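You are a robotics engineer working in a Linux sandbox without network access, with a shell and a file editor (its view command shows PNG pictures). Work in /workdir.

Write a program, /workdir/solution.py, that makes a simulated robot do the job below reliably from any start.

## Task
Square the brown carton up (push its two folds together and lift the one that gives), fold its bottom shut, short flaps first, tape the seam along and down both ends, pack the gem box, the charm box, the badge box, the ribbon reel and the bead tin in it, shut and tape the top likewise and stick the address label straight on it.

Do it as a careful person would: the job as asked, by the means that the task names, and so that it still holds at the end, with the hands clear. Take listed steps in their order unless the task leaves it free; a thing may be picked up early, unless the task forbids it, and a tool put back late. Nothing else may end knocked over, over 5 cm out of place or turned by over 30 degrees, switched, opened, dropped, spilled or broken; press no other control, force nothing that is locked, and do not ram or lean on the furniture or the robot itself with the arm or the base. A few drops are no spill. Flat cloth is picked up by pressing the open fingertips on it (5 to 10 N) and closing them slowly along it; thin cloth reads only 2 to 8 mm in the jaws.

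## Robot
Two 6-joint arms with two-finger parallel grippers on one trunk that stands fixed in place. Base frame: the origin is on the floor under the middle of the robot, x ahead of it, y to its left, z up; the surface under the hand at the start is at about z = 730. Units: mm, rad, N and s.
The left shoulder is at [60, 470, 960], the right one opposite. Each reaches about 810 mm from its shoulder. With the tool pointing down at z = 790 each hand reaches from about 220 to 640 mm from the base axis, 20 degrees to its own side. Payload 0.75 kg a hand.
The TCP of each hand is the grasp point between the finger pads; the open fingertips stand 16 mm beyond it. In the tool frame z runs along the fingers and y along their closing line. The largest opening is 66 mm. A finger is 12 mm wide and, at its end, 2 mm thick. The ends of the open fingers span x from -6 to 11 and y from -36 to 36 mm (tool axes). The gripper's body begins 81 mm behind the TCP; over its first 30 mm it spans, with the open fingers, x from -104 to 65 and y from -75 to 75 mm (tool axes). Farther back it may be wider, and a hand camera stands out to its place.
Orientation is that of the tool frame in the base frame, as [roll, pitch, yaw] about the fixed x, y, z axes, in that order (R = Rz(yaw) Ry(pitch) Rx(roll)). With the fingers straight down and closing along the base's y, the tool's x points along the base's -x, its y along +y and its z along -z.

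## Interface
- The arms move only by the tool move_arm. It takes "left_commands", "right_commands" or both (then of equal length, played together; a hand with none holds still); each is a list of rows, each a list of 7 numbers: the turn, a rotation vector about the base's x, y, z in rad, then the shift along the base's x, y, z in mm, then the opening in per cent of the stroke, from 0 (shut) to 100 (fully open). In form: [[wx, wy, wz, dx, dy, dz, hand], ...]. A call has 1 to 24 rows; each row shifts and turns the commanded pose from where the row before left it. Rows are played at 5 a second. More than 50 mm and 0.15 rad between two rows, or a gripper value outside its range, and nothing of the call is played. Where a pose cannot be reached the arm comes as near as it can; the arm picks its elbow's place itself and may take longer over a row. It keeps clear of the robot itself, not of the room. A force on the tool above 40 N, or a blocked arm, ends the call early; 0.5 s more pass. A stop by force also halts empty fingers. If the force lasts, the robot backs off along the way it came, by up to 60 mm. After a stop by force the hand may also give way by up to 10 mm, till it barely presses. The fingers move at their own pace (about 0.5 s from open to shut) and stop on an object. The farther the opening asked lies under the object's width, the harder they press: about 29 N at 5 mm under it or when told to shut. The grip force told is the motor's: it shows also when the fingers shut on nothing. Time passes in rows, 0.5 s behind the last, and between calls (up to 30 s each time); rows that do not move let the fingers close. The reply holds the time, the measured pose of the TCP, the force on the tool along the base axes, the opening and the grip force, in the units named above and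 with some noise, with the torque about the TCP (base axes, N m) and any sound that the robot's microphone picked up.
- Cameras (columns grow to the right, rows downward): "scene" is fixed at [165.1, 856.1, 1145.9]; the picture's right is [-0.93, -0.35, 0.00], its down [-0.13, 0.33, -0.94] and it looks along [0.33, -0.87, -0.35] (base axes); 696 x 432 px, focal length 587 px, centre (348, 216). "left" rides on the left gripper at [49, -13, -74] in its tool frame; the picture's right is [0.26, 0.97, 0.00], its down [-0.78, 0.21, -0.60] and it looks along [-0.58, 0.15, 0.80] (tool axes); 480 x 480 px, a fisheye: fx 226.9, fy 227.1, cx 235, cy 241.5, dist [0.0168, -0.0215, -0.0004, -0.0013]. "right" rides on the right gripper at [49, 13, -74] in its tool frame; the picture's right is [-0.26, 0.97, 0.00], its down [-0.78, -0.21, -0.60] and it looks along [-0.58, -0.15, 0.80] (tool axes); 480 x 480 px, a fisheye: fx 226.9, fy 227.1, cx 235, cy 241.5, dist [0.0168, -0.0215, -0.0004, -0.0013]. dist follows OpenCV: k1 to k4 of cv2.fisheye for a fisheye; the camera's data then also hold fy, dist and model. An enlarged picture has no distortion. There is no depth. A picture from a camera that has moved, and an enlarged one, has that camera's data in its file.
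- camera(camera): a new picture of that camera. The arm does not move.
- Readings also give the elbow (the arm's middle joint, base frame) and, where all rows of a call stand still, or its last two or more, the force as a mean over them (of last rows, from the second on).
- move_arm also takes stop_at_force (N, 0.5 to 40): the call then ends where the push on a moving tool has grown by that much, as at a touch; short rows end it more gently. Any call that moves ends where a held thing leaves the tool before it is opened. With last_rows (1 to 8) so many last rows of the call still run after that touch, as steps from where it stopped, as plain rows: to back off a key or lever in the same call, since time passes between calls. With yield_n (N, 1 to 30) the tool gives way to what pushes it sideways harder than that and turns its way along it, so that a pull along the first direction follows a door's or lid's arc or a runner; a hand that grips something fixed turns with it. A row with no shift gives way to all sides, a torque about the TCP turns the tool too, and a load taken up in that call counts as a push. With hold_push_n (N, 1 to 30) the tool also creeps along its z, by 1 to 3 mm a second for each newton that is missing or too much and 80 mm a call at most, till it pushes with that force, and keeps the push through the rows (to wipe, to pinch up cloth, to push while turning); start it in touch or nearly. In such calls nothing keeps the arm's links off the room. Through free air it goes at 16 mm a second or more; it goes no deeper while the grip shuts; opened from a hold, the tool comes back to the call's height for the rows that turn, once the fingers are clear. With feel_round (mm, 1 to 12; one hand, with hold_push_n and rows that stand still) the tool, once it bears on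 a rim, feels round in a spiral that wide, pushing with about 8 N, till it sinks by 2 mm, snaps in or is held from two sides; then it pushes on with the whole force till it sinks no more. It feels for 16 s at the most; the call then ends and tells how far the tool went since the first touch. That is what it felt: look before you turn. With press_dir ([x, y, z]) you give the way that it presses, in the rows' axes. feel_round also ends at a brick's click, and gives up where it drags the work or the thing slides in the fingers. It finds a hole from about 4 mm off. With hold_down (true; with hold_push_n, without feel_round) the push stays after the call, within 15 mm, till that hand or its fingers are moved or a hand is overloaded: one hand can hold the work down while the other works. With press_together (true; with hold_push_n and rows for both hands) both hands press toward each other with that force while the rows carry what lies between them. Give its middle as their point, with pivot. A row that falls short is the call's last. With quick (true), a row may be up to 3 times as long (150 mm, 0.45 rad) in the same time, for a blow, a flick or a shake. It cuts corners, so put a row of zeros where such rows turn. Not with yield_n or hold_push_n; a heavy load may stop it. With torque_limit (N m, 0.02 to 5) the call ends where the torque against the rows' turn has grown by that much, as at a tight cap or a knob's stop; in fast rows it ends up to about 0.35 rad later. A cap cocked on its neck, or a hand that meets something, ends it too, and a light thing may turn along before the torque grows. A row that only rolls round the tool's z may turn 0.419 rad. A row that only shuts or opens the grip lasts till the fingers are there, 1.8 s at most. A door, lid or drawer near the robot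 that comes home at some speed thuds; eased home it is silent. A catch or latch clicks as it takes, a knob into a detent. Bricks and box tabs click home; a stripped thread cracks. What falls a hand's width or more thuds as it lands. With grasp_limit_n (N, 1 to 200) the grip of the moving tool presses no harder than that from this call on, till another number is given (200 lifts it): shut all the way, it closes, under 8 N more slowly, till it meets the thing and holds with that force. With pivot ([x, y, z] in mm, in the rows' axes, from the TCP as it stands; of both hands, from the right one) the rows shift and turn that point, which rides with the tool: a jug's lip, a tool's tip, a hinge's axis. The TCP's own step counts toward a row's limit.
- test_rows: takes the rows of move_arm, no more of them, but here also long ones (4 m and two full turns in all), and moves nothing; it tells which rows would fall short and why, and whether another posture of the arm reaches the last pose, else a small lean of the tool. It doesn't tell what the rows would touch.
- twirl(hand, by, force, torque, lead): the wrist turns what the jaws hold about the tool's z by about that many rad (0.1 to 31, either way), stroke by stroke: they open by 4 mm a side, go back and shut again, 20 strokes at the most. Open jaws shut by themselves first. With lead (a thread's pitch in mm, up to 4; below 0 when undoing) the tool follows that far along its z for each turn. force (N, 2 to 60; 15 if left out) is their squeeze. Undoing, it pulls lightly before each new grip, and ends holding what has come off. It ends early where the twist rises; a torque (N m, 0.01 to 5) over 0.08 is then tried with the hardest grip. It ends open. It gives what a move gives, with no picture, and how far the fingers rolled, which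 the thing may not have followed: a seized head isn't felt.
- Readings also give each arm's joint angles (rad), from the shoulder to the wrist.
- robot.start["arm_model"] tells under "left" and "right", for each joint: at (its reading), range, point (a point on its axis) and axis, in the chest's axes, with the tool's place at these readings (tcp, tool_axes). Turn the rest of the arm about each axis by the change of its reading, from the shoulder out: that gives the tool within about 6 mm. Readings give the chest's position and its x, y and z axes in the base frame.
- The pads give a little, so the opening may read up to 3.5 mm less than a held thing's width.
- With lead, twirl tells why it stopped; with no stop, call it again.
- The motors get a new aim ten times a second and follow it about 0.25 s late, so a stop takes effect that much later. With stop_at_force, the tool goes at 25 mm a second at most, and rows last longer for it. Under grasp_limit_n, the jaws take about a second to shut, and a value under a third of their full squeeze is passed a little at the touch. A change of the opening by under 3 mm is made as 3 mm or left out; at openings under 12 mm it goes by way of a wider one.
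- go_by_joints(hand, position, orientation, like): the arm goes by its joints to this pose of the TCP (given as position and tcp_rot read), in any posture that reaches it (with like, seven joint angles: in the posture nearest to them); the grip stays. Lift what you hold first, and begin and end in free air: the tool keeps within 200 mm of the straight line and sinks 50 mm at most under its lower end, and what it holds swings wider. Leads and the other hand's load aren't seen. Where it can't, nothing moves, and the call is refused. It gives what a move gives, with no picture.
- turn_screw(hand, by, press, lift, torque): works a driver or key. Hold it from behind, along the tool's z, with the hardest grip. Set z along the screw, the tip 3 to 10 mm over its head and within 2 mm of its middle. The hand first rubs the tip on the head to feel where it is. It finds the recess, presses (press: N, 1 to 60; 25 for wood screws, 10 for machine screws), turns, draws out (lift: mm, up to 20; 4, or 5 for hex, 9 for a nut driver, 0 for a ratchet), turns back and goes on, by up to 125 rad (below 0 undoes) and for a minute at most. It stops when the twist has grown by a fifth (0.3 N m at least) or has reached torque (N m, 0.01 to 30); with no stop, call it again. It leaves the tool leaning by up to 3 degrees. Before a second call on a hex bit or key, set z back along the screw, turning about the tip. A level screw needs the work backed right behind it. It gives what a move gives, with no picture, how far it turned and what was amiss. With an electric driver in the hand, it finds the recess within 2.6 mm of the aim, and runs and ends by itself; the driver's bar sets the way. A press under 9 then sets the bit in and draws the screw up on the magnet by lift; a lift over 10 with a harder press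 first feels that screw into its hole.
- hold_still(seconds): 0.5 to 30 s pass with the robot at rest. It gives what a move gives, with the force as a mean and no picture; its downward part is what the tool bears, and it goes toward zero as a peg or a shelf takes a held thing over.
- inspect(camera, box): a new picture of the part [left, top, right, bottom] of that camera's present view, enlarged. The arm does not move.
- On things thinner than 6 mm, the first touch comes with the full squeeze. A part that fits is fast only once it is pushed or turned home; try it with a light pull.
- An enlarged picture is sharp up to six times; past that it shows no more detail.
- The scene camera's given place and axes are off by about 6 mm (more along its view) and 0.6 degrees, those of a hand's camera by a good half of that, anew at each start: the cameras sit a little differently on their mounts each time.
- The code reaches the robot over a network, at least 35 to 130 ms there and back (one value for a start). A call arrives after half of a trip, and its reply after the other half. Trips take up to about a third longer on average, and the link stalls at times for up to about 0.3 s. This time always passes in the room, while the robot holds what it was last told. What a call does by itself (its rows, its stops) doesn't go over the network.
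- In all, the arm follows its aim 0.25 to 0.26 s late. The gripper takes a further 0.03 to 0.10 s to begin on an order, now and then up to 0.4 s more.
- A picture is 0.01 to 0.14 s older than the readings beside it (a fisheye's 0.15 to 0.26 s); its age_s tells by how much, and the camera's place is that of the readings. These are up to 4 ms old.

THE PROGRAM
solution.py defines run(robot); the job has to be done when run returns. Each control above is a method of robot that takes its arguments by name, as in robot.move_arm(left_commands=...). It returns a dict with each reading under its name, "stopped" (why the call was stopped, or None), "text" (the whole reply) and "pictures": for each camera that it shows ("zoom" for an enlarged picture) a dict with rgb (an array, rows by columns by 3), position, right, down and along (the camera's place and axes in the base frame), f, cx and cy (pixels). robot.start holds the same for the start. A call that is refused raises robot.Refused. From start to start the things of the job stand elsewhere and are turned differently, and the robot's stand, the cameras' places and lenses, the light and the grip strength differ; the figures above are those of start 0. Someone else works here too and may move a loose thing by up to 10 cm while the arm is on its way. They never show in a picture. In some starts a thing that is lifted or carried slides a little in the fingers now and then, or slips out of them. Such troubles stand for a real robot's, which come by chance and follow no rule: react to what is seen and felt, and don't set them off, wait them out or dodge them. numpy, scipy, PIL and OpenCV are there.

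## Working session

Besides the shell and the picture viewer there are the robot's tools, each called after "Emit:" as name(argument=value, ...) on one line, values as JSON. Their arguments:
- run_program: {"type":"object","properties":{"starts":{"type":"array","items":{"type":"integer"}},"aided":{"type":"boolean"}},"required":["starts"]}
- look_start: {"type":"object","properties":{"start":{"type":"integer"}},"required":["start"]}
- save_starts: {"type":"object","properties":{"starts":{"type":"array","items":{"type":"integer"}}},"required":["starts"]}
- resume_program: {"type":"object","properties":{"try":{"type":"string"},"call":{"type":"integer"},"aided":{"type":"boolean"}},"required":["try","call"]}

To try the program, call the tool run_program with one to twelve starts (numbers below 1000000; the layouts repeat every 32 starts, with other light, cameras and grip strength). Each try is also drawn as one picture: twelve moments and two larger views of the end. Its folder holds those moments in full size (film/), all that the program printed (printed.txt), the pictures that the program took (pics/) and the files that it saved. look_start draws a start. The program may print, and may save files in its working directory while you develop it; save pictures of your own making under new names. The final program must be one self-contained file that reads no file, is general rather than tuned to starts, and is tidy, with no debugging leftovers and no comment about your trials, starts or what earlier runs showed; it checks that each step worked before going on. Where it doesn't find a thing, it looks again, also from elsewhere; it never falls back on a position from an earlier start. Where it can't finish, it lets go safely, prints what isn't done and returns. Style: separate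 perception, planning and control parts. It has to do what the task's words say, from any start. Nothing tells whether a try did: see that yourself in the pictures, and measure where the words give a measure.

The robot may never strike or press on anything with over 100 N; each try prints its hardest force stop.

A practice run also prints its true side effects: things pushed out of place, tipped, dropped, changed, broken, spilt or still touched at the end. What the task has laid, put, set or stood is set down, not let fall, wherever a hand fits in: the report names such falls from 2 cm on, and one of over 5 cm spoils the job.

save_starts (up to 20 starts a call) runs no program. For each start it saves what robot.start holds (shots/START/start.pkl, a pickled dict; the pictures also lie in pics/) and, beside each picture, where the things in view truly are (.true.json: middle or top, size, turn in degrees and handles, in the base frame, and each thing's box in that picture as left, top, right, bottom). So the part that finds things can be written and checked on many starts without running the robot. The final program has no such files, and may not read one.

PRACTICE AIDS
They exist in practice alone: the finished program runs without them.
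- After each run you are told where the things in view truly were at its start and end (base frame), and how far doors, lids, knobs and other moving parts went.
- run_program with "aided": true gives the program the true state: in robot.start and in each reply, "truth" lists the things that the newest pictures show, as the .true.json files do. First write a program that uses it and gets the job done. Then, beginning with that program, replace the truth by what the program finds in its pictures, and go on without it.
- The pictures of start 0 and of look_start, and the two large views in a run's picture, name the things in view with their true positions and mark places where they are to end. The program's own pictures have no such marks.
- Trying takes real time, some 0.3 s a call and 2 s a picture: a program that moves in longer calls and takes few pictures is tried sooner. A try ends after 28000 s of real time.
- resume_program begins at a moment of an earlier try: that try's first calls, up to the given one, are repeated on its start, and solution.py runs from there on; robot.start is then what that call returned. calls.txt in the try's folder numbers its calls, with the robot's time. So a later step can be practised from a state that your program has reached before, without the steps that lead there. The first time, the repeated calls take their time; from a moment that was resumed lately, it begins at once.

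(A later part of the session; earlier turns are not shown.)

```bash
cd /workdir; cat src/g_route.py src/h_plan.py
```

```text
# ---------------------------------------------------------------- planning: ways through the room
class Stuck(Exception):
    """A step cannot be carried out."""


class Slipped(Stuck):
    """Something has left the fingers."""


REST = vec(0.1, -0.45, 2.05, 0.0, 1.2, 0.0)


def clearance(points, solids):
    return min((s.distance(points).min() for s in solids), default=999.0)


def arm_points(side, q, load):
    T, joints, _ = chain(side, q)
    under_forearm = np.linspace(joints[3], joints[2], 5) - 30 * UP
    return np.vstack([apply(T, load), under_forearm])


def hand_solids(T):
    return [block((-28, 26), (-62, 62), (-73, 16), T), block((-116, 63), (-76, 76), (-137, -70), T),
            block((-45, 45), (-45, 45), (-250, -137), T)]


def raised(side, q, by):
    T = chain(side, q)[0]
    back = unit((shoulder(side) - T[:3, 3]) * (1, 1, 0))
    higher = joints_for(side, shift(by * (UP + 0.5 * back)) @ T, q)
    if higher is None or room(higher) < 0.03 or np.abs(higher - q).max() > 0.9:
        return q - vec(0, by / 450, 0, 0, 0, 0)
    return higher


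def route(side, q0, q1, solids, load):
    """Postures by which an arm gets from q0 to q1 with its hand, and what it holds, clear of some solids."""
    free = lambda q: clearance(arm_points(side, q, load), solids)
    wanted = min(20.0, free(q0) - 3, free(q1) - 3)
    ups = [(raised(side, q0, h), raised(side, q1, h)) for h in (70.0, 160.0)]
    ways = [[]] + [way for a, b in ups for way in ([a], [b], [a, b])]
    a, b = ups[1]
    for bend in (REST[4], 0.3):
        home = [np.r_[REST[:3], q[3], bend * np.sign(q[4]), q[5]] for q in (q0, q1)]
        ways += [[a, *home, b], [a, (a + home[0]) / 2, (b + home[1]) / 2, b]]
    best = (-np.inf, None)
    for way in ways:
        stops = [q0, *way, q1]
        least = min(free(q) for a, b in zip(stops, stops[1:])
                    for q in np.linspace(a, b, 2 + int(np.abs(b - a).max() / 0.1)))
        if least >= wanted:
            return stops[1:]
        best = max(best, (least, stops[1:]), key=lambda w: w[0])
    if best[0] < min(0.0, wanted) - 4:
        raise Stuck('no clear way for the %s hand' % side)
    return best[1]


def choose(options, margins, enough):
    """The first option whose least margin is enough, or else the one where it is greatest; also that margin."""
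    best, chosen = -np.inf, None
    for option in options:
        least = np.inf
        for m in margins(option):
            least = min(least, m)
            if least <= best:
                break
        else:
            best, chosen = least, option
            if least >= enough:
                break
    return chosen, best


def margin(side, poses, solids, points=hand_points()):
    """How well a hand can follow a path, in mm: its clearance, with 150 mm for each rad that its joints have left."""
    joints = 150 * best_posture(side, poses)[1]
    return joints if joints < -50 else min(joints, clearance(np.vstack([apply(T, points) for T in poses]), solids))


def by_cost(*choices):
    """All combinations from some lists of (value, cost), the cheapest first."""
    combined = sorted(itertools.product(*choices), key=lambda c: sum(cost for _, cost in c))
    return [tuple(value for value, _ in c) for c in combined]


def around(middle, reach, step, cost=1.0):
    """Values round a middle, each with a cost that grows with its distance from there."""
    return [(middle + d, cost * (d / reach) ** 2) for d in np.arange(-reach, reach + 1e-6, step)]


def aimed(side, eye, target, roll, dip=0.0):
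    """The tool pose whose camera stands at `eye` and has `target` in the free part of its picture."""
    z = unit(np.asarray(target, float) - eye)
    out = unit((np.asarray(eye) - shoulder(side)) * (1, 1, 0))
    return tip_at(frame(z, np.cross(UP, out)) @ rz(roll) @ ry(dip), eye, (49, -13 * SIDE[side], -74))


def outlook(side, target, distance, rise, turn, solids, load):
    """A tool pose to look at a target from: about `rise` degrees above it, `turn` degrees round from the shoulder."""
    home = heading(shoulder(side) - target)

    def pose_for(turn, rise, distance, roll):
        eye = target + distance * rz(home + turn) @ vec(cs(rise), 0, sn(rise))
        return aimed(side, eye, target, roll, 12)

    options = by_cost(around(turn, 60, 20, 2), around(rise, 24, 12), around(distance, 50, 50), around(0, 60, 30))
    return pose_for(*choose(options, lambda o: [margin(side, [pose_for(*o)], solids, load)], 25)[0])


# ---------------------------------------------------------------- planning: hand poses for the flat carton
def other(side):
    return 'right' if side == 'left' else 'left'


def above(T, height):
    return shift(0, 0, height) @ T


def drawn_back(T, length):
    return T @ shift(0, 0, -length)


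def drag_pose(C, side, height):
    """Shut fingertips over one half of the flat carton at C."""
    s = SIDE[side]
    spot = (0, 60, 7.5 + height) if s > 0 else (0, -170, 10.5 + height)
    return C @ tip_at(frame((0, -s * sn(30), -cs(30)), (-s, 0, 0)), spot, (-4, 0, 16))


def ledge_pose(C, height):
    """The left fingertips over the rim of the lower layer that stands out from under the upper one."""
    return C @ tip_at(frame((sn(43), 0, -cs(43)), (1, 0, 0)), (-116.5, -10, BOARD + height))


def fold_pose(C, wall, out=0.0):
    """The right fingertips on the fold that rises, pushing it a little ahead of the angle `wall`."""
    r = 2 * SHORT - np.interp(wall, (2, 40, 75, 100), (2, 4, 4, 8))
    y = np.interp(wall, (30, 70, 100), (9, 4, 0)) - LONG - 4 - r * cs(wall) - out
    tilt = np.interp(wall, (90, 130), (25, 40))
    return C @ tip_at(frame((0, sn(tilt), -cs(tilt)), (1, 0, 0)), (-60, y, 2 + r * sn(wall)), (7, 0, 16))


def squaring_spot(world):
    """Where the flat carton is to be squared; None if it can stay where it lies."""
    carton, solids = world.carton, world.solids(world.carton)
    body = apply(inv(carton.T), points_of(carton.solids()))

    def margins(C):
        yield apply(C, body)[:, 0].min() - world.edge + 10
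        yield clearance(np.vstack([apply(blend(carton.T, C, t), body) for t in (0.5, 0.75, 1)]), solids) + 5
        yield margin('left', [drawn_back(ledge_pose(C, 0), 40), ledge_pose(C, 0)], solids, hand_points(0))
        yield margin('right', [fold_pose(C, 2, 20)] + [fold_pose(C, a) for a in (2, 45, 90, 132)], solids, hand_points(40)) + 5

    if min(margins(carton.T)) >= 10 and abs(carton.x[2]) < 18:
        return None
    options = by_cost(around(490, 60, 15), around(carton.x[1], 120, 15), around(0, 12, 6))
    return choose([on_table(*o, carton.x[3]) for o in options], margins, 20)[0]


# ---------------------------------------------------------------- planning: hand poses for the flaps and the tape
# K is the standing carton's middle, with x along the seam to the left and y toward the right arm.
def on_flap(half, hinge, bend, r):
    """How far out and how high a fingertip is that bears on a flap."""
    return half + BOARD / 2 - r * sn(bend) + BOARD * cs(bend), hinge + r * cs(bend) + BOARD * sn(bend)


def end_pose(K, side, inward, up, across=26.0):
    """A hand astride an end wall: the middle between its fingertips, from the short flap's hinge."""
    s = SIDE[side]
    R = frame((0, s * sn(20), -cs(20)), (-s, 0, 0))
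    return K @ tip_at(R, (s * (LONG + BOARD / 2 - inward), s * across, SHORT_HINGE + up))


def short_flap_path(K, side):
    """The open hand comes down outside a short flap and lays it over with its inner finger."""
    places = [(-59, 110, 0), (-59, 49, 0)]
    for bend in range(0, 91, 10):
        inward, up = on_flap(-BOARD / 2, 0, bend, 49)
        places.append((-inward - 34, up, 26 * (bend / 90) ** 2))
    return [end_pose(K, side, *place) for place in places]


def left_on_top(K, x, y, up):
    return K @ tip_at(frame((-sn(45), 0, -cs(45)), (0, -1, 0)), (x, y, LONG_HINGE + up))


def anvil_path(K):
    """The left hand comes astride the far long flap and sets a finger against the wall under it."""
    return [left_on_top(K, 150, -65, 90), left_on_top(K, 80, -65, 10), left_on_top(K, 80, -56, 1)]


def near_flap_pose(K, bend, out=0.0, up=0.0, x=45.0):
    y, z = on_flap(SHORT, LONG_HINGE, bend, 62 - bend / 7.5)
    return K @ tip_at(frame((0, -sn(35), -cs(35)), (1, 0, 0)), (x, y + out, z + up))


def far_flap_pose(K, bend, out=0.0, up=0.0):
    y, z = on_flap(SHORT, LONG_HINGE, bend, 55)
    return left_on_top(K, 45, -y - out, z - LONG_HINGE + up)


def hold_pose(K, up):
    """The left hand's two fingertips on the two long flaps."""
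    return left_on_top(K, 55, 0, BOARD + up)


def side_hold_pose(K, up):
    """The shut left hand on the far half of the top, out of the gun's way."""
    return K @ tip_at(rz(37) @ frame((0, sn(45), -cs(45)), (-1, 0, 0)), (-10, -50, TOP + up), (-4, 0, 16))


GUN_TAKEN = pose(frame((sn(40), 0, -cs(40)), (0, -1, 0)), (-48, -17.5, -7))
GUN_HELD = inv(pose(frame((sn(50), 0, -cs(50)), (0, -1, 0)), (-48, -17.5, -9)))


def roller_pose(K, held, s, z, lean):
    """The hand that holds the gun with the middle of its roller over a place of the seam."""
    a, b = vec(-sn(lean), 0, -cs(lean)), vec(-cs(lean), 0, sn(lean))
    return K @ pose(np.column_stack([a, b, np.cross(a, b)]), (s, 0, TOP + z)) @ shift(-Gun.ROLLER) @ inv(held)


def gun_path(G, solids):
    """The right hand's way down to the gun's handle, a little to its right where the room is tight; and the margin."""
    path = lambda y: [G @ shift(x, y, z) @ GUN_TAKEN for x, z in ((-20, 100), (-15, 50), (-15, 4), (0, 0))]
    aside, least = choose((0, -8, -16), lambda y: [margin('right', path(y), solids)], 12)
    return path(aside), least


def shutting_margins(world, K, rise):
    """How well the flaps can be shut and taped where the carton has its middle at K."""
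    body = block((-114, 114), (-79, 79), (-rise, ON_FLAPS), K)
    solids = world.solids(world.carton)
    yield K[0, 3] - world.edge - 70
    yield clearance(body.points(), solids)
    rolling = [roller_pose(K, GUN_HELD, *p) for p in
               ((-155, 45, 20), (-140, -56, 0), (-124, 0, 0), (0, 12, 22), (128, 2, 52), (124, -52, 55), (150, 60, 30))]
    with_gun = np.vstack([hand_points(20), apply(GUN_HELD, points_of(Gun.BODY))])
    yield margin('right', rolling, world.solids(world.carton, world.gun), with_gun)
    shut = block((-114, 114), (-79, 79), (-rise, TOP), K)
    yield gun_path(world.gun.T @ Gun.MIDDLE, [shut])[1] + 8
    for side in SIDE:
        yield margin(side, short_flap_path(K, side)[::3] + [end_pose(K, side, 15, -30), end_pose(K, side, 15, 100)], solids)
    yield margin('left', anvil_path(K) + [far_flap_pose(K, 0, 25), hold_pose(K, 0)], solids)
    yield margin('right', [near_flap_pose(K, 0, 25, 60), near_flap_pose(K, 0, 15), near_flap_pose(K, 90, x=-25)], solids)
    yield margin('left', [side_hold_pose(K, 60), side_hold_pose(K, 0)], solids)


def standing_spots(world, rise, x, y, yaw):
    return [on_table(*o, world.carton.x[3] + rise) for o in by_cost(around(x, 60, 12), around(y, 90, 15), around(yaw, 18, 6))]


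# ---------------------------------------------------------------- planning: carrying and turning the carton
def kept_up(poses, body, table, height):
    """The poses, each raised so that the lowest point of a body is at a height above the table."""
    return [above(K, table + height - apply(K, body)[:, 2].min()) for K in poses]


def carrying(world, K1, lift):
    """How to bring the carton's middle to K1 by one of its open flaps: the hand and its path."""
    carton, solids = world.carton, world.solids(world.carton)
    K0, parts = carton.K, carton.parts(carton.x)['brown'][:12]
    body = apply(inv(K0), points_of(carton.solids()))

    def plan(side, flap, turn, way, lean, along):
        end = K1 @ pose(rz(turn))
        middles = [K0, *kept_up([blend(K0, end, t) for t in np.linspace(0, 1, 9)], body, carton.x[3], lift), end]
        grip = inv(K0) @ parts[3 * flap + 1].T @ pose(frame((sn(lean), 0, -cs(lean)), (0, way, 0)), (along - 0.8 * lean, 0, 57))
        hands = [K @ grip for K in middles]
        return side, [drawn_back(hands[0], 60), *hands, drawn_back(hands[-1], 60)], middles

    def margins(option):
        side, hands, middles = plan(*option)
        yield 2 * clearance(apply(hands[1], hand_points(40)), parts[:3 * option[1]] + parts[3 * option[1] + 3:]) + 10
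        yield 2 * clearance(apply(hands[1], HAND_BODY), parts) + 10
        yield margin(side, hands, solids + [world.top])
        yield clearance(np.vstack([apply(K, body) for K in middles[2:-1]]), solids) + 15

    options = by_cost([('left', 0), ('right', 0.1)], [(2, 0), (3, 0)], [(0, 0), (180, 0)], [(1, 0), (-1, 0)],
                      around(0, 50, 12.5), around(0, 30, 30))
    chosen, least = choose(options, margins, 25)
    return plan(*chosen)[:2], least


def clamp_pose(side, wall, tilt, out=0.0):
    """An open hand astride an upright edge of the carton, in the carton's axes."""
    s = SIDE[side]
    way = -s * vec(cs(35), -sn(35), 0)
    spot = s * vec(113.5 - 33 * sn(35) - SHORT * cs(wall), 33 * cs(35) - 78.25, 0) + CLAMP[:3, 3] - out * way
    corner = vec(7 if tilt > 0 else -4, 0, 16)
    return tip_at(frame(way, np.cross(way, UP)), spot) @ shift(corner) @ pose(ry(-tilt)) @ shift(-corner)


CLAMP = pose(rz(-28.4), (0, 0, -23))


def turning_over(K0, wall, x, y, axis):
    """The carton's and the hands' paths for half a turn about the line between two opposite upright edges."""
    start = K0 @ CLAMP
    body = points_of([block((-114, 114), (-79, 79), (-ON_FLAPS, TOP))])
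    steps = np.linspace(0, 1, 13)
    middles = [blend(start, on_table(x, y, axis), t) @ pose(rx(180 * t)) @ inv(CLAMP) for t in steps]
    middles = kept_up(middles, body, K0[2, 3] - ON_FLAPS, 0)
    hands = {s: [K @ clamp_pose(s, wall, 35 * cs(180 * t)) for K, t in zip(middles, steps)] for s in SIDE}
    ends = {s: [middles[k] @ clamp_pose(s, wall, tilt, 45) for k, tilt in ((0, 35), (-1, -35))] for s in SIDE}
    return middles, hands, ends, np.vstack([apply(K, body) for K in middles[1:]])


def turning_margins(world, K0, wall, end):
    solids = world.solids(world.carton) + [world.top]
    middles, hands, ends, swept = turning_over(K0, wall, *end)
    yield end[0] - world.edge - 70
    yield clearance(swept + (0, 0, 20), solids[:-1]) + 10
    for s in SIDE:
        path = [above(ends[s][0], 90), ends[s][0], *(above(T, 20) for T in hands[s][::2]), hands[s][-1], ends[s][1]]
        yield margin(s, path, solids)


def turning_ends(K0):
    return by_cost(around(K0[0, 3] + 10, 45, 15), around(K0[1, 3] + 45, 45, 15), around(100, 20, 10))


# ---------------------------------------------------------------- planning: packing
# along the seam, across it, and above the floor: the middle stays free of the short flaps' swing
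BERTHS = {'gem box': (-25, -20, 0), 'charm box': (25, 38, 0), 'badge box': (8, 27, 30),
          'ribbon reel': (26, -42, 0), 'bead tin': (-6, -42, 28)}


def berth(K, item):
    s, across, height = BERTHS[item.name]
    return K @ pose(rz(90 * np.sign(across)), (s, across, FLOOR + height))


def item_grip(item, lean):
    """The tool's pose in an item's axes: across its width, leaning along its length."""
    along = 0.3 * (item.length - item.width) * (BERTHS[item.name][2] == 0)
    return tip_at(frame((sn(lean), 0, -cs(lean)), (0, 1, 0)), (along + 4, 0, item.height - 13))


def shaft(K, wall, bends):
    """The open carton's walls and flaps, thickened outward."""
    parts = carton_solids(K, wall, bends)
    return [block((-130, 130), (-BOARD / 2, 60), (p.low, p.high), p.T) for k, p in enumerate(parts) if k % 3 < 2]


def lowering_path(K, item, held, tilt, lean, inward, lift, nod):
    """The hand's way from above the rim to an item's berth, with the item tilted a little where that makes room.
    An item of the second row comes down beside its berth and is swung against the first row."""
    body, place = points_of(item.own_solids()), berth(K, item)
    low = kept_up([place @ pose(rx(tilt) @ ry(lean), (-inward, 0, 0))], body, place[2, 3], lift)[0]
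    pivot = pose(K[:3, :3], low[:3, 3] + 120 * UP)
    beside = pivot @ pose(ry(-4 if BERTHS[item.name][0] > 20 else 0)) @ inv(pivot) @ low
    nod = rot(np.cross(UP, shoulder('left') - K[:3, 3]), nod)
    high = pose(nod @ beside[:3, :3], low[:3, 3] + 0.4 * (K[:3, 3] - low[:3, 3]))
    high = kept_up([high], body, K[2, 3] + ON_FLAPS, 15)[0]
    way = (high, blend(high, above(beside, 60), 0.5), above(beside, 60), above(beside, 30), above(beside, 2), low)
    return [T @ inv(held) for T in way]


def lowering(carton, item, held, packed):
    """The best such way for an item as it sits in the hand, and its margin."""
    walls, hand = shaft(carton.K, carton.wall, carton.bends), hand_points(item.width + 8)
    body = apply(held, points_of(item.own_solids()))

    def room_in(option):
        way = lowering_path(carton.K, item, held, *option, 0)
        yield clearance(apply(way[-1], hand), walls)
        yield min(clearance(apply(way[-1], body), walls) + 3, clearance(apply(way[-1], hand), packed) + 6)
        yield clearance(np.vstack([apply(T, hand) for T in way[2:-1]]), walls)

    lifts = [(2, 0), (7, 0.8), (12, 1.6), (16, 2.4)]
    chosen, least = choose(by_cost(around(0, 8, 4, 2), around(0, 10, 5), around(0, 4, 4), lifts), room_in, 6)
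    ways = [lowering_path(carton.K, item, held, *chosen, nod) for nod in (0, 12, 24)]
    return choose(ways, lambda way: [margin('left', way, [ROBOT_BODY])], 20)[0], least


def packing_margins(world, K):
    yield K[0, 3] - world.edge - 55
    body = block((-114, 114), (-79, 79), (-ON_BOTTOM, ON_FLAPS), K)
    yield clearance(body.points(), world.solids(world.carton, *world.items))
    yield clearance(body.points(), [s for item in world.items if item in world.loose for s in item.solids()]) - 25
    for item in world.items[:2]:
        way = lowering_path(K, item, inv(item_grip(item, 25)), 0, 0, 0, 10, 12)
        yield margin('left', way, [ROBOT_BODY])


def picking(world, item):
    """The left hand's way down onto an item, the item's pose in the shut hand, and the margin."""
    solids = world.solids(item)

    def plan(yaw, lean, skew, tilt):
        grip = item_grip(item, lean)
        tip = shift(apply(grip, TIP))
        T = item.T @ pose(rz(yaw)) @ tip @ pose(rz(skew) @ rx(tilt)) @ inv(tip) @ grip
        return [drawn_back(T, 75), drawn_back(T, 25), T], inv(grip)

    def margins(option):
        way = plan(*option)[0]
        yield 5 * clearance(apply(way[-1], np.vstack(finger_points(STROKE))), item.solids())
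        yield margin('left', way + [above(way[-1], 50)], solids) + 3

    home = heading(item.T[:3, 3] - shoulder('left')) - yaw_of(item.T)
    yaws = around(home, 180, 20, 0.5) if item.disc else [(0, 0), (180, 0)]
    loose = [[(0, 0)]] * 2 if item.disc else [around(0, 24, 8), around(0, 15, 5)]
    chosen, least = choose(by_cost(yaws, around(23, 8, 8), *loose), margins, 20)
    return *plan(*chosen), least


# ---------------------------------------------------------------- planning: the label
def label_grip(yaw):
    """The tool's pose in the label's axes, with the fingertips just over its near end."""
    return tip_at(rz(yaw) @ frame((1, 0, 0), UP), (Label.HELD, -0.35 * yaw, 0))


def dipped(L, tilt):
    """A label's pose, tilted about the line at which it is held."""
    return L @ pose(ry(tilt), (Label.HELD, 0, 0)) @ shift(-Label.HELD, 0, 0)


def label_place(K, half):
    return K @ shift(0, 33 * half, TOP)


def labelling(world):
    """The right hand's yaw on the label, its tilt at the feeder and the half of the top for the label; and the margin."""
    K, L = world.carton.K, world.label.T @ shift(world.label.hub)
    solids = world.solids() + [world.top]
    rest = world.solids(world.label, world.carton) + [world.top]

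    def margins(option):
        yaw, tilt, half = option
        take, lay = dipped(L, tilt) @ label_grip(yaw), dipped(label_place(K, half), 30) @ label_grip(yaw)
        yield margin('right', [drawn_back(take, 60), take, above(take, 120)], rest, hand_points(30))
        yield margin('right', [above(lay, 90), above(lay, 8), drawn_back(above(lay, 8), 50)], rest, hand_points(26))
        yield clearance(np.vstack([apply(T, HAND_BODY) for T in (take, above(lay, 8))]), solids) + 5

    options = by_cost(around(0, 50, 10), around(25, 10, 5, 0.3), [(1, 0), (-1, 0.2)])
    return choose(options, margins, 20)


def dabbing(world, place, mate):
    """A function that gives the shut left hand's pose at some height over a place along the label."""
    home = heading(place[:3, 3] - shoulder('left'))

    def dab(yaw, tilt):
        R = rz(home + yaw) @ frame((sn(tilt), 0, -cs(tilt)), (0, 1, 0))
        return lambda x, height: tip_at(R, apply(place, (x, 0, height)), (-4, 0, 16))

    def margins(option):
        at = dab(*option)
        yield margin('left', [at(42, 60), at(42, 0), at(-48, 0), at(-48, 60)], world.solids(world.carton, world.label))
        yield clearance(apply(at(42, 0), hand_points(0)), hand_solids(mate))

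    return dab(*choose(by_cost(around(0, 40, 20), around(35, 20, 10)), margins, 25)[0])
```

```bash
cd /workdir; cat src/k_ctl.py src/m_crew.py
```

```text
# ---------------------------------------------------------------- control
STIFFNESS = vec(60, 300, 250, 40, 50, 10)
FRICTION_PLAY = vec(4, 12, 6, 2.5, 2.5, 4.5) * 1e-3


def floats(*parts):
    return [float(x) for part in parts for x in np.ravel(part)]


class Arm:
    """One arm: how its readings err, where it is to be, and what it was last told (exactly so if `in_step`)."""
    idle, holds, in_step = True, None, False

    def __init__(self, side, rig):
        self.side, self.rig = side, rig
        self.offsets, self.camera, self.white = np.zeros(6), None, None
        self.grip = 100.0
        self.load, self.weight = np.zeros((0, 3)), 0.0
        self.bias = np.zeros(6)
        self.assume(self.read)

    @property
    def read(self):
        r = self.rig.reply
        return pose(Rotation.from_euler('xyz', r[self.side + '_tcp_rot']).as_matrix(), r[self.side + '_position'])

    @property
    def q(self):
        told = np.delete(self.rig.reply[self.side + '_joint angles'], 2)
        q = joints_for(self.side, self.read, told)
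        return told if q is None or np.abs(q - told).max() > 0.03 else q

    @property
    def at(self):
        """Where the tool truly is."""
        return chain(self.side, self.q + self.offsets)[0]

    @property
    def goal(self):
        return chain(self.side, self.aim + self.offsets)[0]

    @property
    def lag(self):
        return self.at[:3, 3] - self.goal[:3, 3]

    @property
    def width(self):
        return self.rig.reply[self.side + '_width']

    @property
    def busy(self):
        return self.holds is not None or self.push.any()

    @property
    def points(self):
        """Points on the hand and on what it holds, in the tool's axes."""
        return np.vstack([hand_points(self.width), self.load])

    def place(self, view):
        """Put a view of this arm's camera where that camera truly was."""
        view.tool, view.on_tool, view.white = chain(self.side, view.q + self.offsets)[0], self.camera, self.white
        view.T = view.tool @ self.camera

    def assume(self, commanded):
        """Start anew from the measured posture, with this as the pose last commanded."""
        self.aim = self.q
        self.commanded = commanded
        sent = joints_for(self.side, commanded, self.aim)
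        self.sent = self.aim if sent is None else sent
        self.way, self.push = np.zeros(6), np.zeros(3)

    def give(self, q, force):
        """How far the soft joints must be told ahead to bear the arm's weight and to push with a force."""
        T, pts, axes = chain(self.side, q)
        torque = np.einsum('ij,ij->i', axes, np.cross((T[:3, 3] - pts) / 1000, force + self.weight * UP))
        out = np.cross(axes[1], UP) / 1000
        hand = pts[3] + 0.3 * (T[:3, 3] - pts[3])
        return torque / STIFFNESS - vec(0, 0.04 * (hand - pts[1]) @ out, 0.03 * (hand - pts[2]) @ out, 0, 0, 0)

    def order(self, q, force):
        """The joint angles to command so that the readings come to q."""
        self.way = np.clip(self.way + (q - self.aim) / 0.002, -1, 1)
        self.aim, self.push = q, force
        return q + self.bias + self.way * FRICTION_PLAY + self.give(q, force)


class Rig:
    """Moves the arms in true poses and takes pictures."""

    def __init__(self, robot):
        self.robot, self.reply = robot, robot.start
        self.arm = {s: Arm(s, self) for s in SIDE}
        self.heard = []

    def _keep(self, reply):
        self.reply = reply
        self.heard += [line for line in reply['text'].split('\n') if line.startswith('heard')]

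    def _play(self, orders):
        """Command lists of joint angles."""
        poses = {s: [self.arm[s].commanded] for s in orders}
        for row in zip(*orders.values()):
            ends = {s: chain(s, q)[0] for s, q in zip(orders, row)}
            n = max(1, *(math.ceil(max(d / 49, a / 0.145)) for d, a in (gap(poses[s][-1], ends[s]) for s in orders)))
            for s in orders:
                poses[s] += [blend(poses[s][-1], ends[s], (i + 1) / n) for i in range(n)]
        for first in range(0, len(next(iter(poses.values()))) - 1, 24):
            part = {s: p[first:first + 25] for s, p in poses.items()}
            rows = {s + '_commands': [floats(rotvec(B[:3, :3] @ A[:3, :3].T), B[:3, 3] - A[:3, 3], self.arm[s].grip)
                                      for A, B in zip(p, p[1:])] for s, p in part.items()}
            self._keep(self.robot.move_arm(**rows))
            text = self.reply['text']
            short = [max(float(d), 100 * float(a)) for d, a in re.findall(r'short by ([\d.]+) mm and ([\d.]+) rad', text)]
            if self.reply['stopped'] or ('out of reach' in text and max(short, default=99) > 6):
                self._broke_off(part)
                raise Slipped('the grip was lost') if 'left the tool' in text else Stuck('a move ended early')
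            for s in orders:
                self.arm[s].commanded = part[s][-1]
                self.arm[s].in_step &= not short
        for s in orders:
            self.arm[s].sent = orders[s][-1]

    def _broke_off(self, part):
        for s, arm in self.arm.items():
            arm.in_step = False
            if 'measured one' in self.reply['text']:
                arm.assume(arm.read)
            elif s in part:
                passed = between(part[s][:1] + part[s], 2.0, 0.01)
                arm.assume(min(passed, key=lambda T: np.dot(gap(T, arm.read), (1, 30))))

    def move(self, left=None, right=None, grip=None, push=None, step=35.0, turn=0.11):
        """Lead the tools along straight lines through poses; at the end they push with the forces given."""
        paths = {s: p if isinstance(p, list) else [p] for s, p in zip(SIDE, (left, right)) if p is not None}
        dense = {s: [self.arm[s].goal] for s in paths}
        for ends in zip(*paths.values()):
            starts = [p[-1] for p in dense.values()]
            n = max(1, *(math.ceil(max(d / step, a / turn)) for d, a in map(gap, starts, ends)))
            for s, A, B in zip(paths, starts, ends):
                dense[s] += [blend(A, B, (i + 1) / n) for i in range(n)]
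        postures_ = {}
        for s in paths:
            arm = self.arm[s]
            postures_[s], least = follow(s, dense[s][1:], arm.aim + arm.offsets)
            if least < -0.15:
                raise Stuck('the %s hand cannot reach its place' % s)
        orders = {}
        for s, qs in postures_.items():
            arm = self.arm[s]
            forces = np.linspace(arm.push, np.array((push or {}).get(s, (0, 0, 0)), float), len(qs) + 1)[1:]
            orders[s] = [arm.order(q - arm.offsets, f) for q, f in zip(qs, forces)]
        for s, opening in (grip or {}).items():
            self.arm[s].grip = 100 * min(opening / STROKE, 1.0)
        self._play(orders)

    def settle(self, *sides, within=1.0):
        """Make up for what the tools still lack of their goals, in free air."""
        for _ in range(3):
            orders = {}
            for s in sides:
                arm = self.arm[s]
                d, a = gap(arm.at, arm.goal)
                if d > within or a > 0.012 * within:
                    lack = arm.aim - arm.q
                    arm.bias = arm.sent - arm.q - arm.way * FRICTION_PLAY - arm.give(arm.aim, arm.push)
                    arm.way = np.where(np.abs(lack) > 0.001, np.sign(lack), arm.way)
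                    orders[s] = [arm.order(arm.aim, arm.push)] * 2
            if not orders:
                return
            self._play(orders)

    def fingers(self, **openings):
        for s, opening in openings.items():
            self.arm[s].grip = 100 * min(opening / STROKE, 1.0)
        self._play({s: [self.arm[s].sent] * 3 for s in openings})

    def wait(self, seconds):
        self._keep(self.robot.hold_still(seconds=seconds))

    def jump(self, side, q):
        """Go to a posture close by with the robot's own joint move, which can pass a straight wrist."""
        arm = self.arm[side]
        sent = q + arm.give(q, np.zeros(3))
        T = chain(side, sent)[0]
        self._keep(self.robot.go_by_joints(
            hand=side, position=floats(T[:3, 3]), like=floats(np.insert(sent, 2, 0)),
            orientation=floats(Rotation.from_matrix(T[:3, :3]).as_euler('xyz'))))
        arm.assume(T)
        arm.aim, arm.sent, arm.in_step = q, sent, True

    def swing(self, side, stops, pace=1.0):
        """Turn the joints evenly from one true posture to the next."""
        arm, orders = self.arm[side], []
        arm.bias = np.zeros(6)
        if not arm.in_step:
            with contextlib.suppress(self.robot.Refused):
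                self.jump(side, arm.aim)

        def leg(b):
            a = arm.aim
            fine = [chain(side, q)[0] for q in np.linspace(a, b, 11)]
            n = max(np.abs(b - a).max() / 0.2, *(10 * max(d / 44, w / 0.135) for d, w in map(gap, fine, fine[1:])))
            return [arm.order(q, np.zeros(3)) for q in np.linspace(a, b, math.ceil(n / pace + 1e-6) + 1)[1:]]

        for q in stops:
            q = q - arm.offsets
            if q[4] * arm.aim[4] < 0:
                before, after = (arm.aim + q) / 2, (arm.aim + q) / 2
                before[4], after[4] = 0.3 * np.sign(arm.aim[4]), 0.3 * np.sign(q[4])
                self._play({side: orders + leg(before)})
                self.jump(side, after)
                orders = []
            orders += leg(q)
        self._play({side: orders})
        if np.abs(arm.q - arm.aim).max() > 0.8:
            arm.assume(arm.commanded)
            raise Stuck('the %s arm took another posture' % side)

    def look(self, side):
        arm = self.arm[side]
        self.wait(0.5)
        view = View(self.robot.camera(camera=side)['pictures'][side])
        view.side, view.q, view.opening, view.on_tool = side, arm.q, arm.width, inv(arm.read) @ view.T
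        if arm.camera is not None:
            arm.place(view)
        return view


# ---------------------------------------------------------------- control: getting about and looking
# where the camera stands, what it looks at, and its roll: for the left hand, and mirrored for the right
SURVEY = (((380, 370, 1080), (470, 360), 0), ((500, 330, 1060), (590, 330), 0), ((440, 120, 1010), (400, 0), -45),
          ((380, 90, 1080), (450, 30), 0), ((540, 70, 950), (650, -50), 75), ((220, 0, 1090), (600, 150), 45),
          ((270, 100, 1070), (750, 200), 105), ((240, 180, 1030), (600, -100), 15), ((230, 470, 1120), (450, 100), -45),
          ((530, 460, 950), (500, -50), 45), ((270, 490, 990), (550, 150), 30), ((230, 450, 1050), (550, 150), 90))
CARTON_OUTLOOKS = (('left', 340, 50, 20), ('right', 340, 50, -20))


class Crew(Rig):
    """The two arms among the things on the table."""

    def __init__(self, robot):
        super().__init__(robot)
        self.world = World()

    def obstacles(self, side, *without):
        held, mate = [arm.holds for arm in self.arm.values()], self.arm[other(side)]
        carried = [s.moved(mate.at @ mate.held) for s in mate.holds.own_solids()] if mate.holds else []
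        return self.world.solids(*held, *without) + [self.world.top] + hand_solids(mate.at) + carried

    def go(self, side, q, *without):
        arm = self.arm[side]
        self.swing(side, route(side, arm.aim + arm.offsets, q, self.obstacles(side, *without), arm.points))

    def fly(self, side, *path):
        """Bring a hand to the beginning of a path, in a posture from which it can follow the rest."""
        arm = self.arm[side]
        q, least = best_posture(side, path, arm.aim + arm.offsets)
        if q is None:
            raise Stuck('the %s hand cannot reach its place' % side)
        mate = self.arm[other(side)]
        if mate.idle and clearance(np.vstack([apply(T, arm.points) for T in path]), hand_solids(mate.at)) < 30:
            self.rest(mate.side)
        self.go(side, q)
        arm.idle = False

    def rest(self, side):
        arm = self.arm[side]
        if np.abs(arm.aim + arm.offsets - REST)[:3].max() > 0.05:
            self.go(side, np.r_[REST[:3], arm.aim[3], 0.5 * np.sign(arm.aim[4]), arm.aim[5]])
        arm.idle = True

    def look(self, side):
        view = super().look(side)
        if self.arm[side].camera is not None:
            view.screens = [self.world.aisle] + hand_solids(self.arm[other(side)].at)
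        return view

    def look_at(self, side, target, distance, rise, turn=0.0):
        arm = self.arm[side]
        arm.grip = arm.grip if arm.holds else 100.0
        self.fly(side, outlook(side, target, distance, rise, turn, self.obstacles(side), arm.points))
        arm.idle = True
        return self.look(side)

    def survey(self):
        """Look the table over, learn from that how the arms and cameras truly stand, and find everything."""
        self.wait(1.0)
        self.go('left', REST)
        views = []
        for side in ('right', 'left'):
            mirror = vec(1, SIDE[side], 1)
            for eye, target, roll in SURVEY:
                self.go(side, joints_for(side, aimed(side, eye * mirror, (*target, 750) * mirror, roll * SIDE[side]), REST))
                views.append(self.look(side))
            self.go(side, REST)
        found, marks, rays = calibrate(views)
        if rays < 500:
            raise Stuck('the cameras see too little to be calibrated')
        for side, arm in self.arm.items():
            arm.offsets, arm.camera = found[side]
            arm.white = table_white([v for v in views if v.side == side])
        for v in views:
            self.arm[v.side].place(v)
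        world = self.world
        world.table, world.edge, world.board = TABLE, table_edge(views), board_solid(marks)
        missing = [thing for thing in world.loose if not sighted(thing, views, world)]
        for thing in missing:
            self.seek(thing)
        world.table = np.median([thing.x[3] for thing in world.loose])
        for thing in world.loose:
            thing.x[3] = (thing.x[3] + world.table) / 2

    def seek(self, thing):
        """Look for a thing all over the table, with the hands that are free."""
        views = []
        places = [(self.world.edge + x, y) for y in range(-480, 481, 160) for x in (110, 290)]
        last = (450, 0) if thing.x is None else thing.x[:2]
        for place in sorted(places, key=lambda p: np.linalg.norm(np.subtract(p, last))):
            side = 'left' if place[1] >= 0 else 'right'
            if not self.arm[side].busy:
                views.append(self.look_at(side, vec(*place, TABLE), 330, 65))
                if sighted(thing, views[-4:], self.world):
                    return
        raise Stuck('the %s is nowhere to be seen' % thing.name)

    def find(self, thing, *outlooks):
        """Look at a thing from some outlooks (hand, distance, rise, turn) till it is seen where it was expected."""
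        for _ in range(4):
            thing.x[3], expected = self.world.table, thing.centre
            views = [self.look_at(side, expected, *outlook_) for side, *outlook_ in outlooks]
            if not sighted(thing, views, self.world):
                self.seek(thing)
            elif np.linalg.norm(thing.centre - expected) < 0.25 * thing.size:
                thing.doubts, thing.sure = (), True
                return views
        raise Stuck('the %s cannot be made out' % thing.name)

    def find_carton(self):
        """The carton, looked at anew unless nothing has happened to it since the last time."""
        carton = self.world.carton
        if not carton.sure:
            self.find(carton, *CARTON_OUTLOOKS)
        return carton

    def update(self, thing, *views):
        """Make sure that a thing is still about where it was; tells how far it has moved."""
        expected = thing.centre
        if not sighted(thing, views, self.world, False):
            raise Stuck('the %s is not where it was' % thing.name)
        return np.linalg.norm(thing.centre - expected)

    def hold(self, side, thing, held, taken_at, weight=0.0):
        """Take note that a hand holds a thing, and of the pose in which it can put it back."""
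        arm = self.arm[side]
        arm.holds, arm.held, arm.taken_at, arm.weight = thing, held, taken_at, weight
        arm.load = apply(held, points_of(thing.own_solids()))

    def let_go(self, side, T=None):
        arm = self.arm[side]
        if T is not None:
            arm.holds.put(T)
        arm.holds, arm.load, arm.weight = None, np.zeros((0, 3)), 0.0

    def in_hand(self, side, thing, held):
        """See how a thing sits in a hand."""
        if self.arm[side].width < 10:
            raise Stuck('the %s has slipped out' % thing.name)
        return seen_in_hand(thing, super().look(side), held)

    def put_back(self, side):
        arm = self.arm[side]
        place = arm.taken_at
        self.fly(side, above(place, 120), place)
        self.move(**{side: above(place, 2)}, step=15)
        self.fingers(**{side: STROKE})
        self.let_go(side)
        self.move(**{side: [drawn_back(above(place, 2), 20), above(drawn_back(place, 20), 80)]}, step=15)

    def back_off(self, sides):
        """Take some hands off the work, with what they hold put back."""
        self.world.carton.sure = False
        for side in sides:
            arm = self.arm[side]
            if arm.holds is self.world.label:
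                return
            if arm.holds and arm.width < 10:
                self.let_go(side)
            if not arm.holds:
                with contextlib.suppress(Stuck):
                    self.fingers(**{side: min(arm.width + 15, STROKE)})
        for side in sides:
            arm = self.arm[side]
            if not arm.idle:
                for way_out in (above(drawn_back(arm.goal, 40), 70), above(arm.goal, 40), drawn_back(arm.goal, 60)):
                    with contextlib.suppress(Stuck):
                        self.move(**{side: way_out}, step=15)
                        break
        for side in sorted(sides, key=lambda s: self.arm[s].busy):
            with contextlib.suppress(Stuck, self.robot.Refused):
                if self.arm[side].holds:
                    self.put_back(side)
                self.rest(side)

    def height(self, side, T):
        """How much higher the fingertips are than in the pose T."""
        tips = np.vstack(finger_points(self.arm[side].width))
        return apply(self.arm[side].at, tips)[:, 2].min() - apply(T, tips)[:, 2].min()

    def touch(self, side, T):
        """Set the fingertips down on what lies under the pose T; tells how much higher than there it is."""
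        self.move(**{side: above(T, 12)})
        self.move(**{side: above(T, 9)})
        self.settle(side)
        self.move(**{side: above(T, -3)}, step=3)
        return self.height(side, T)
```

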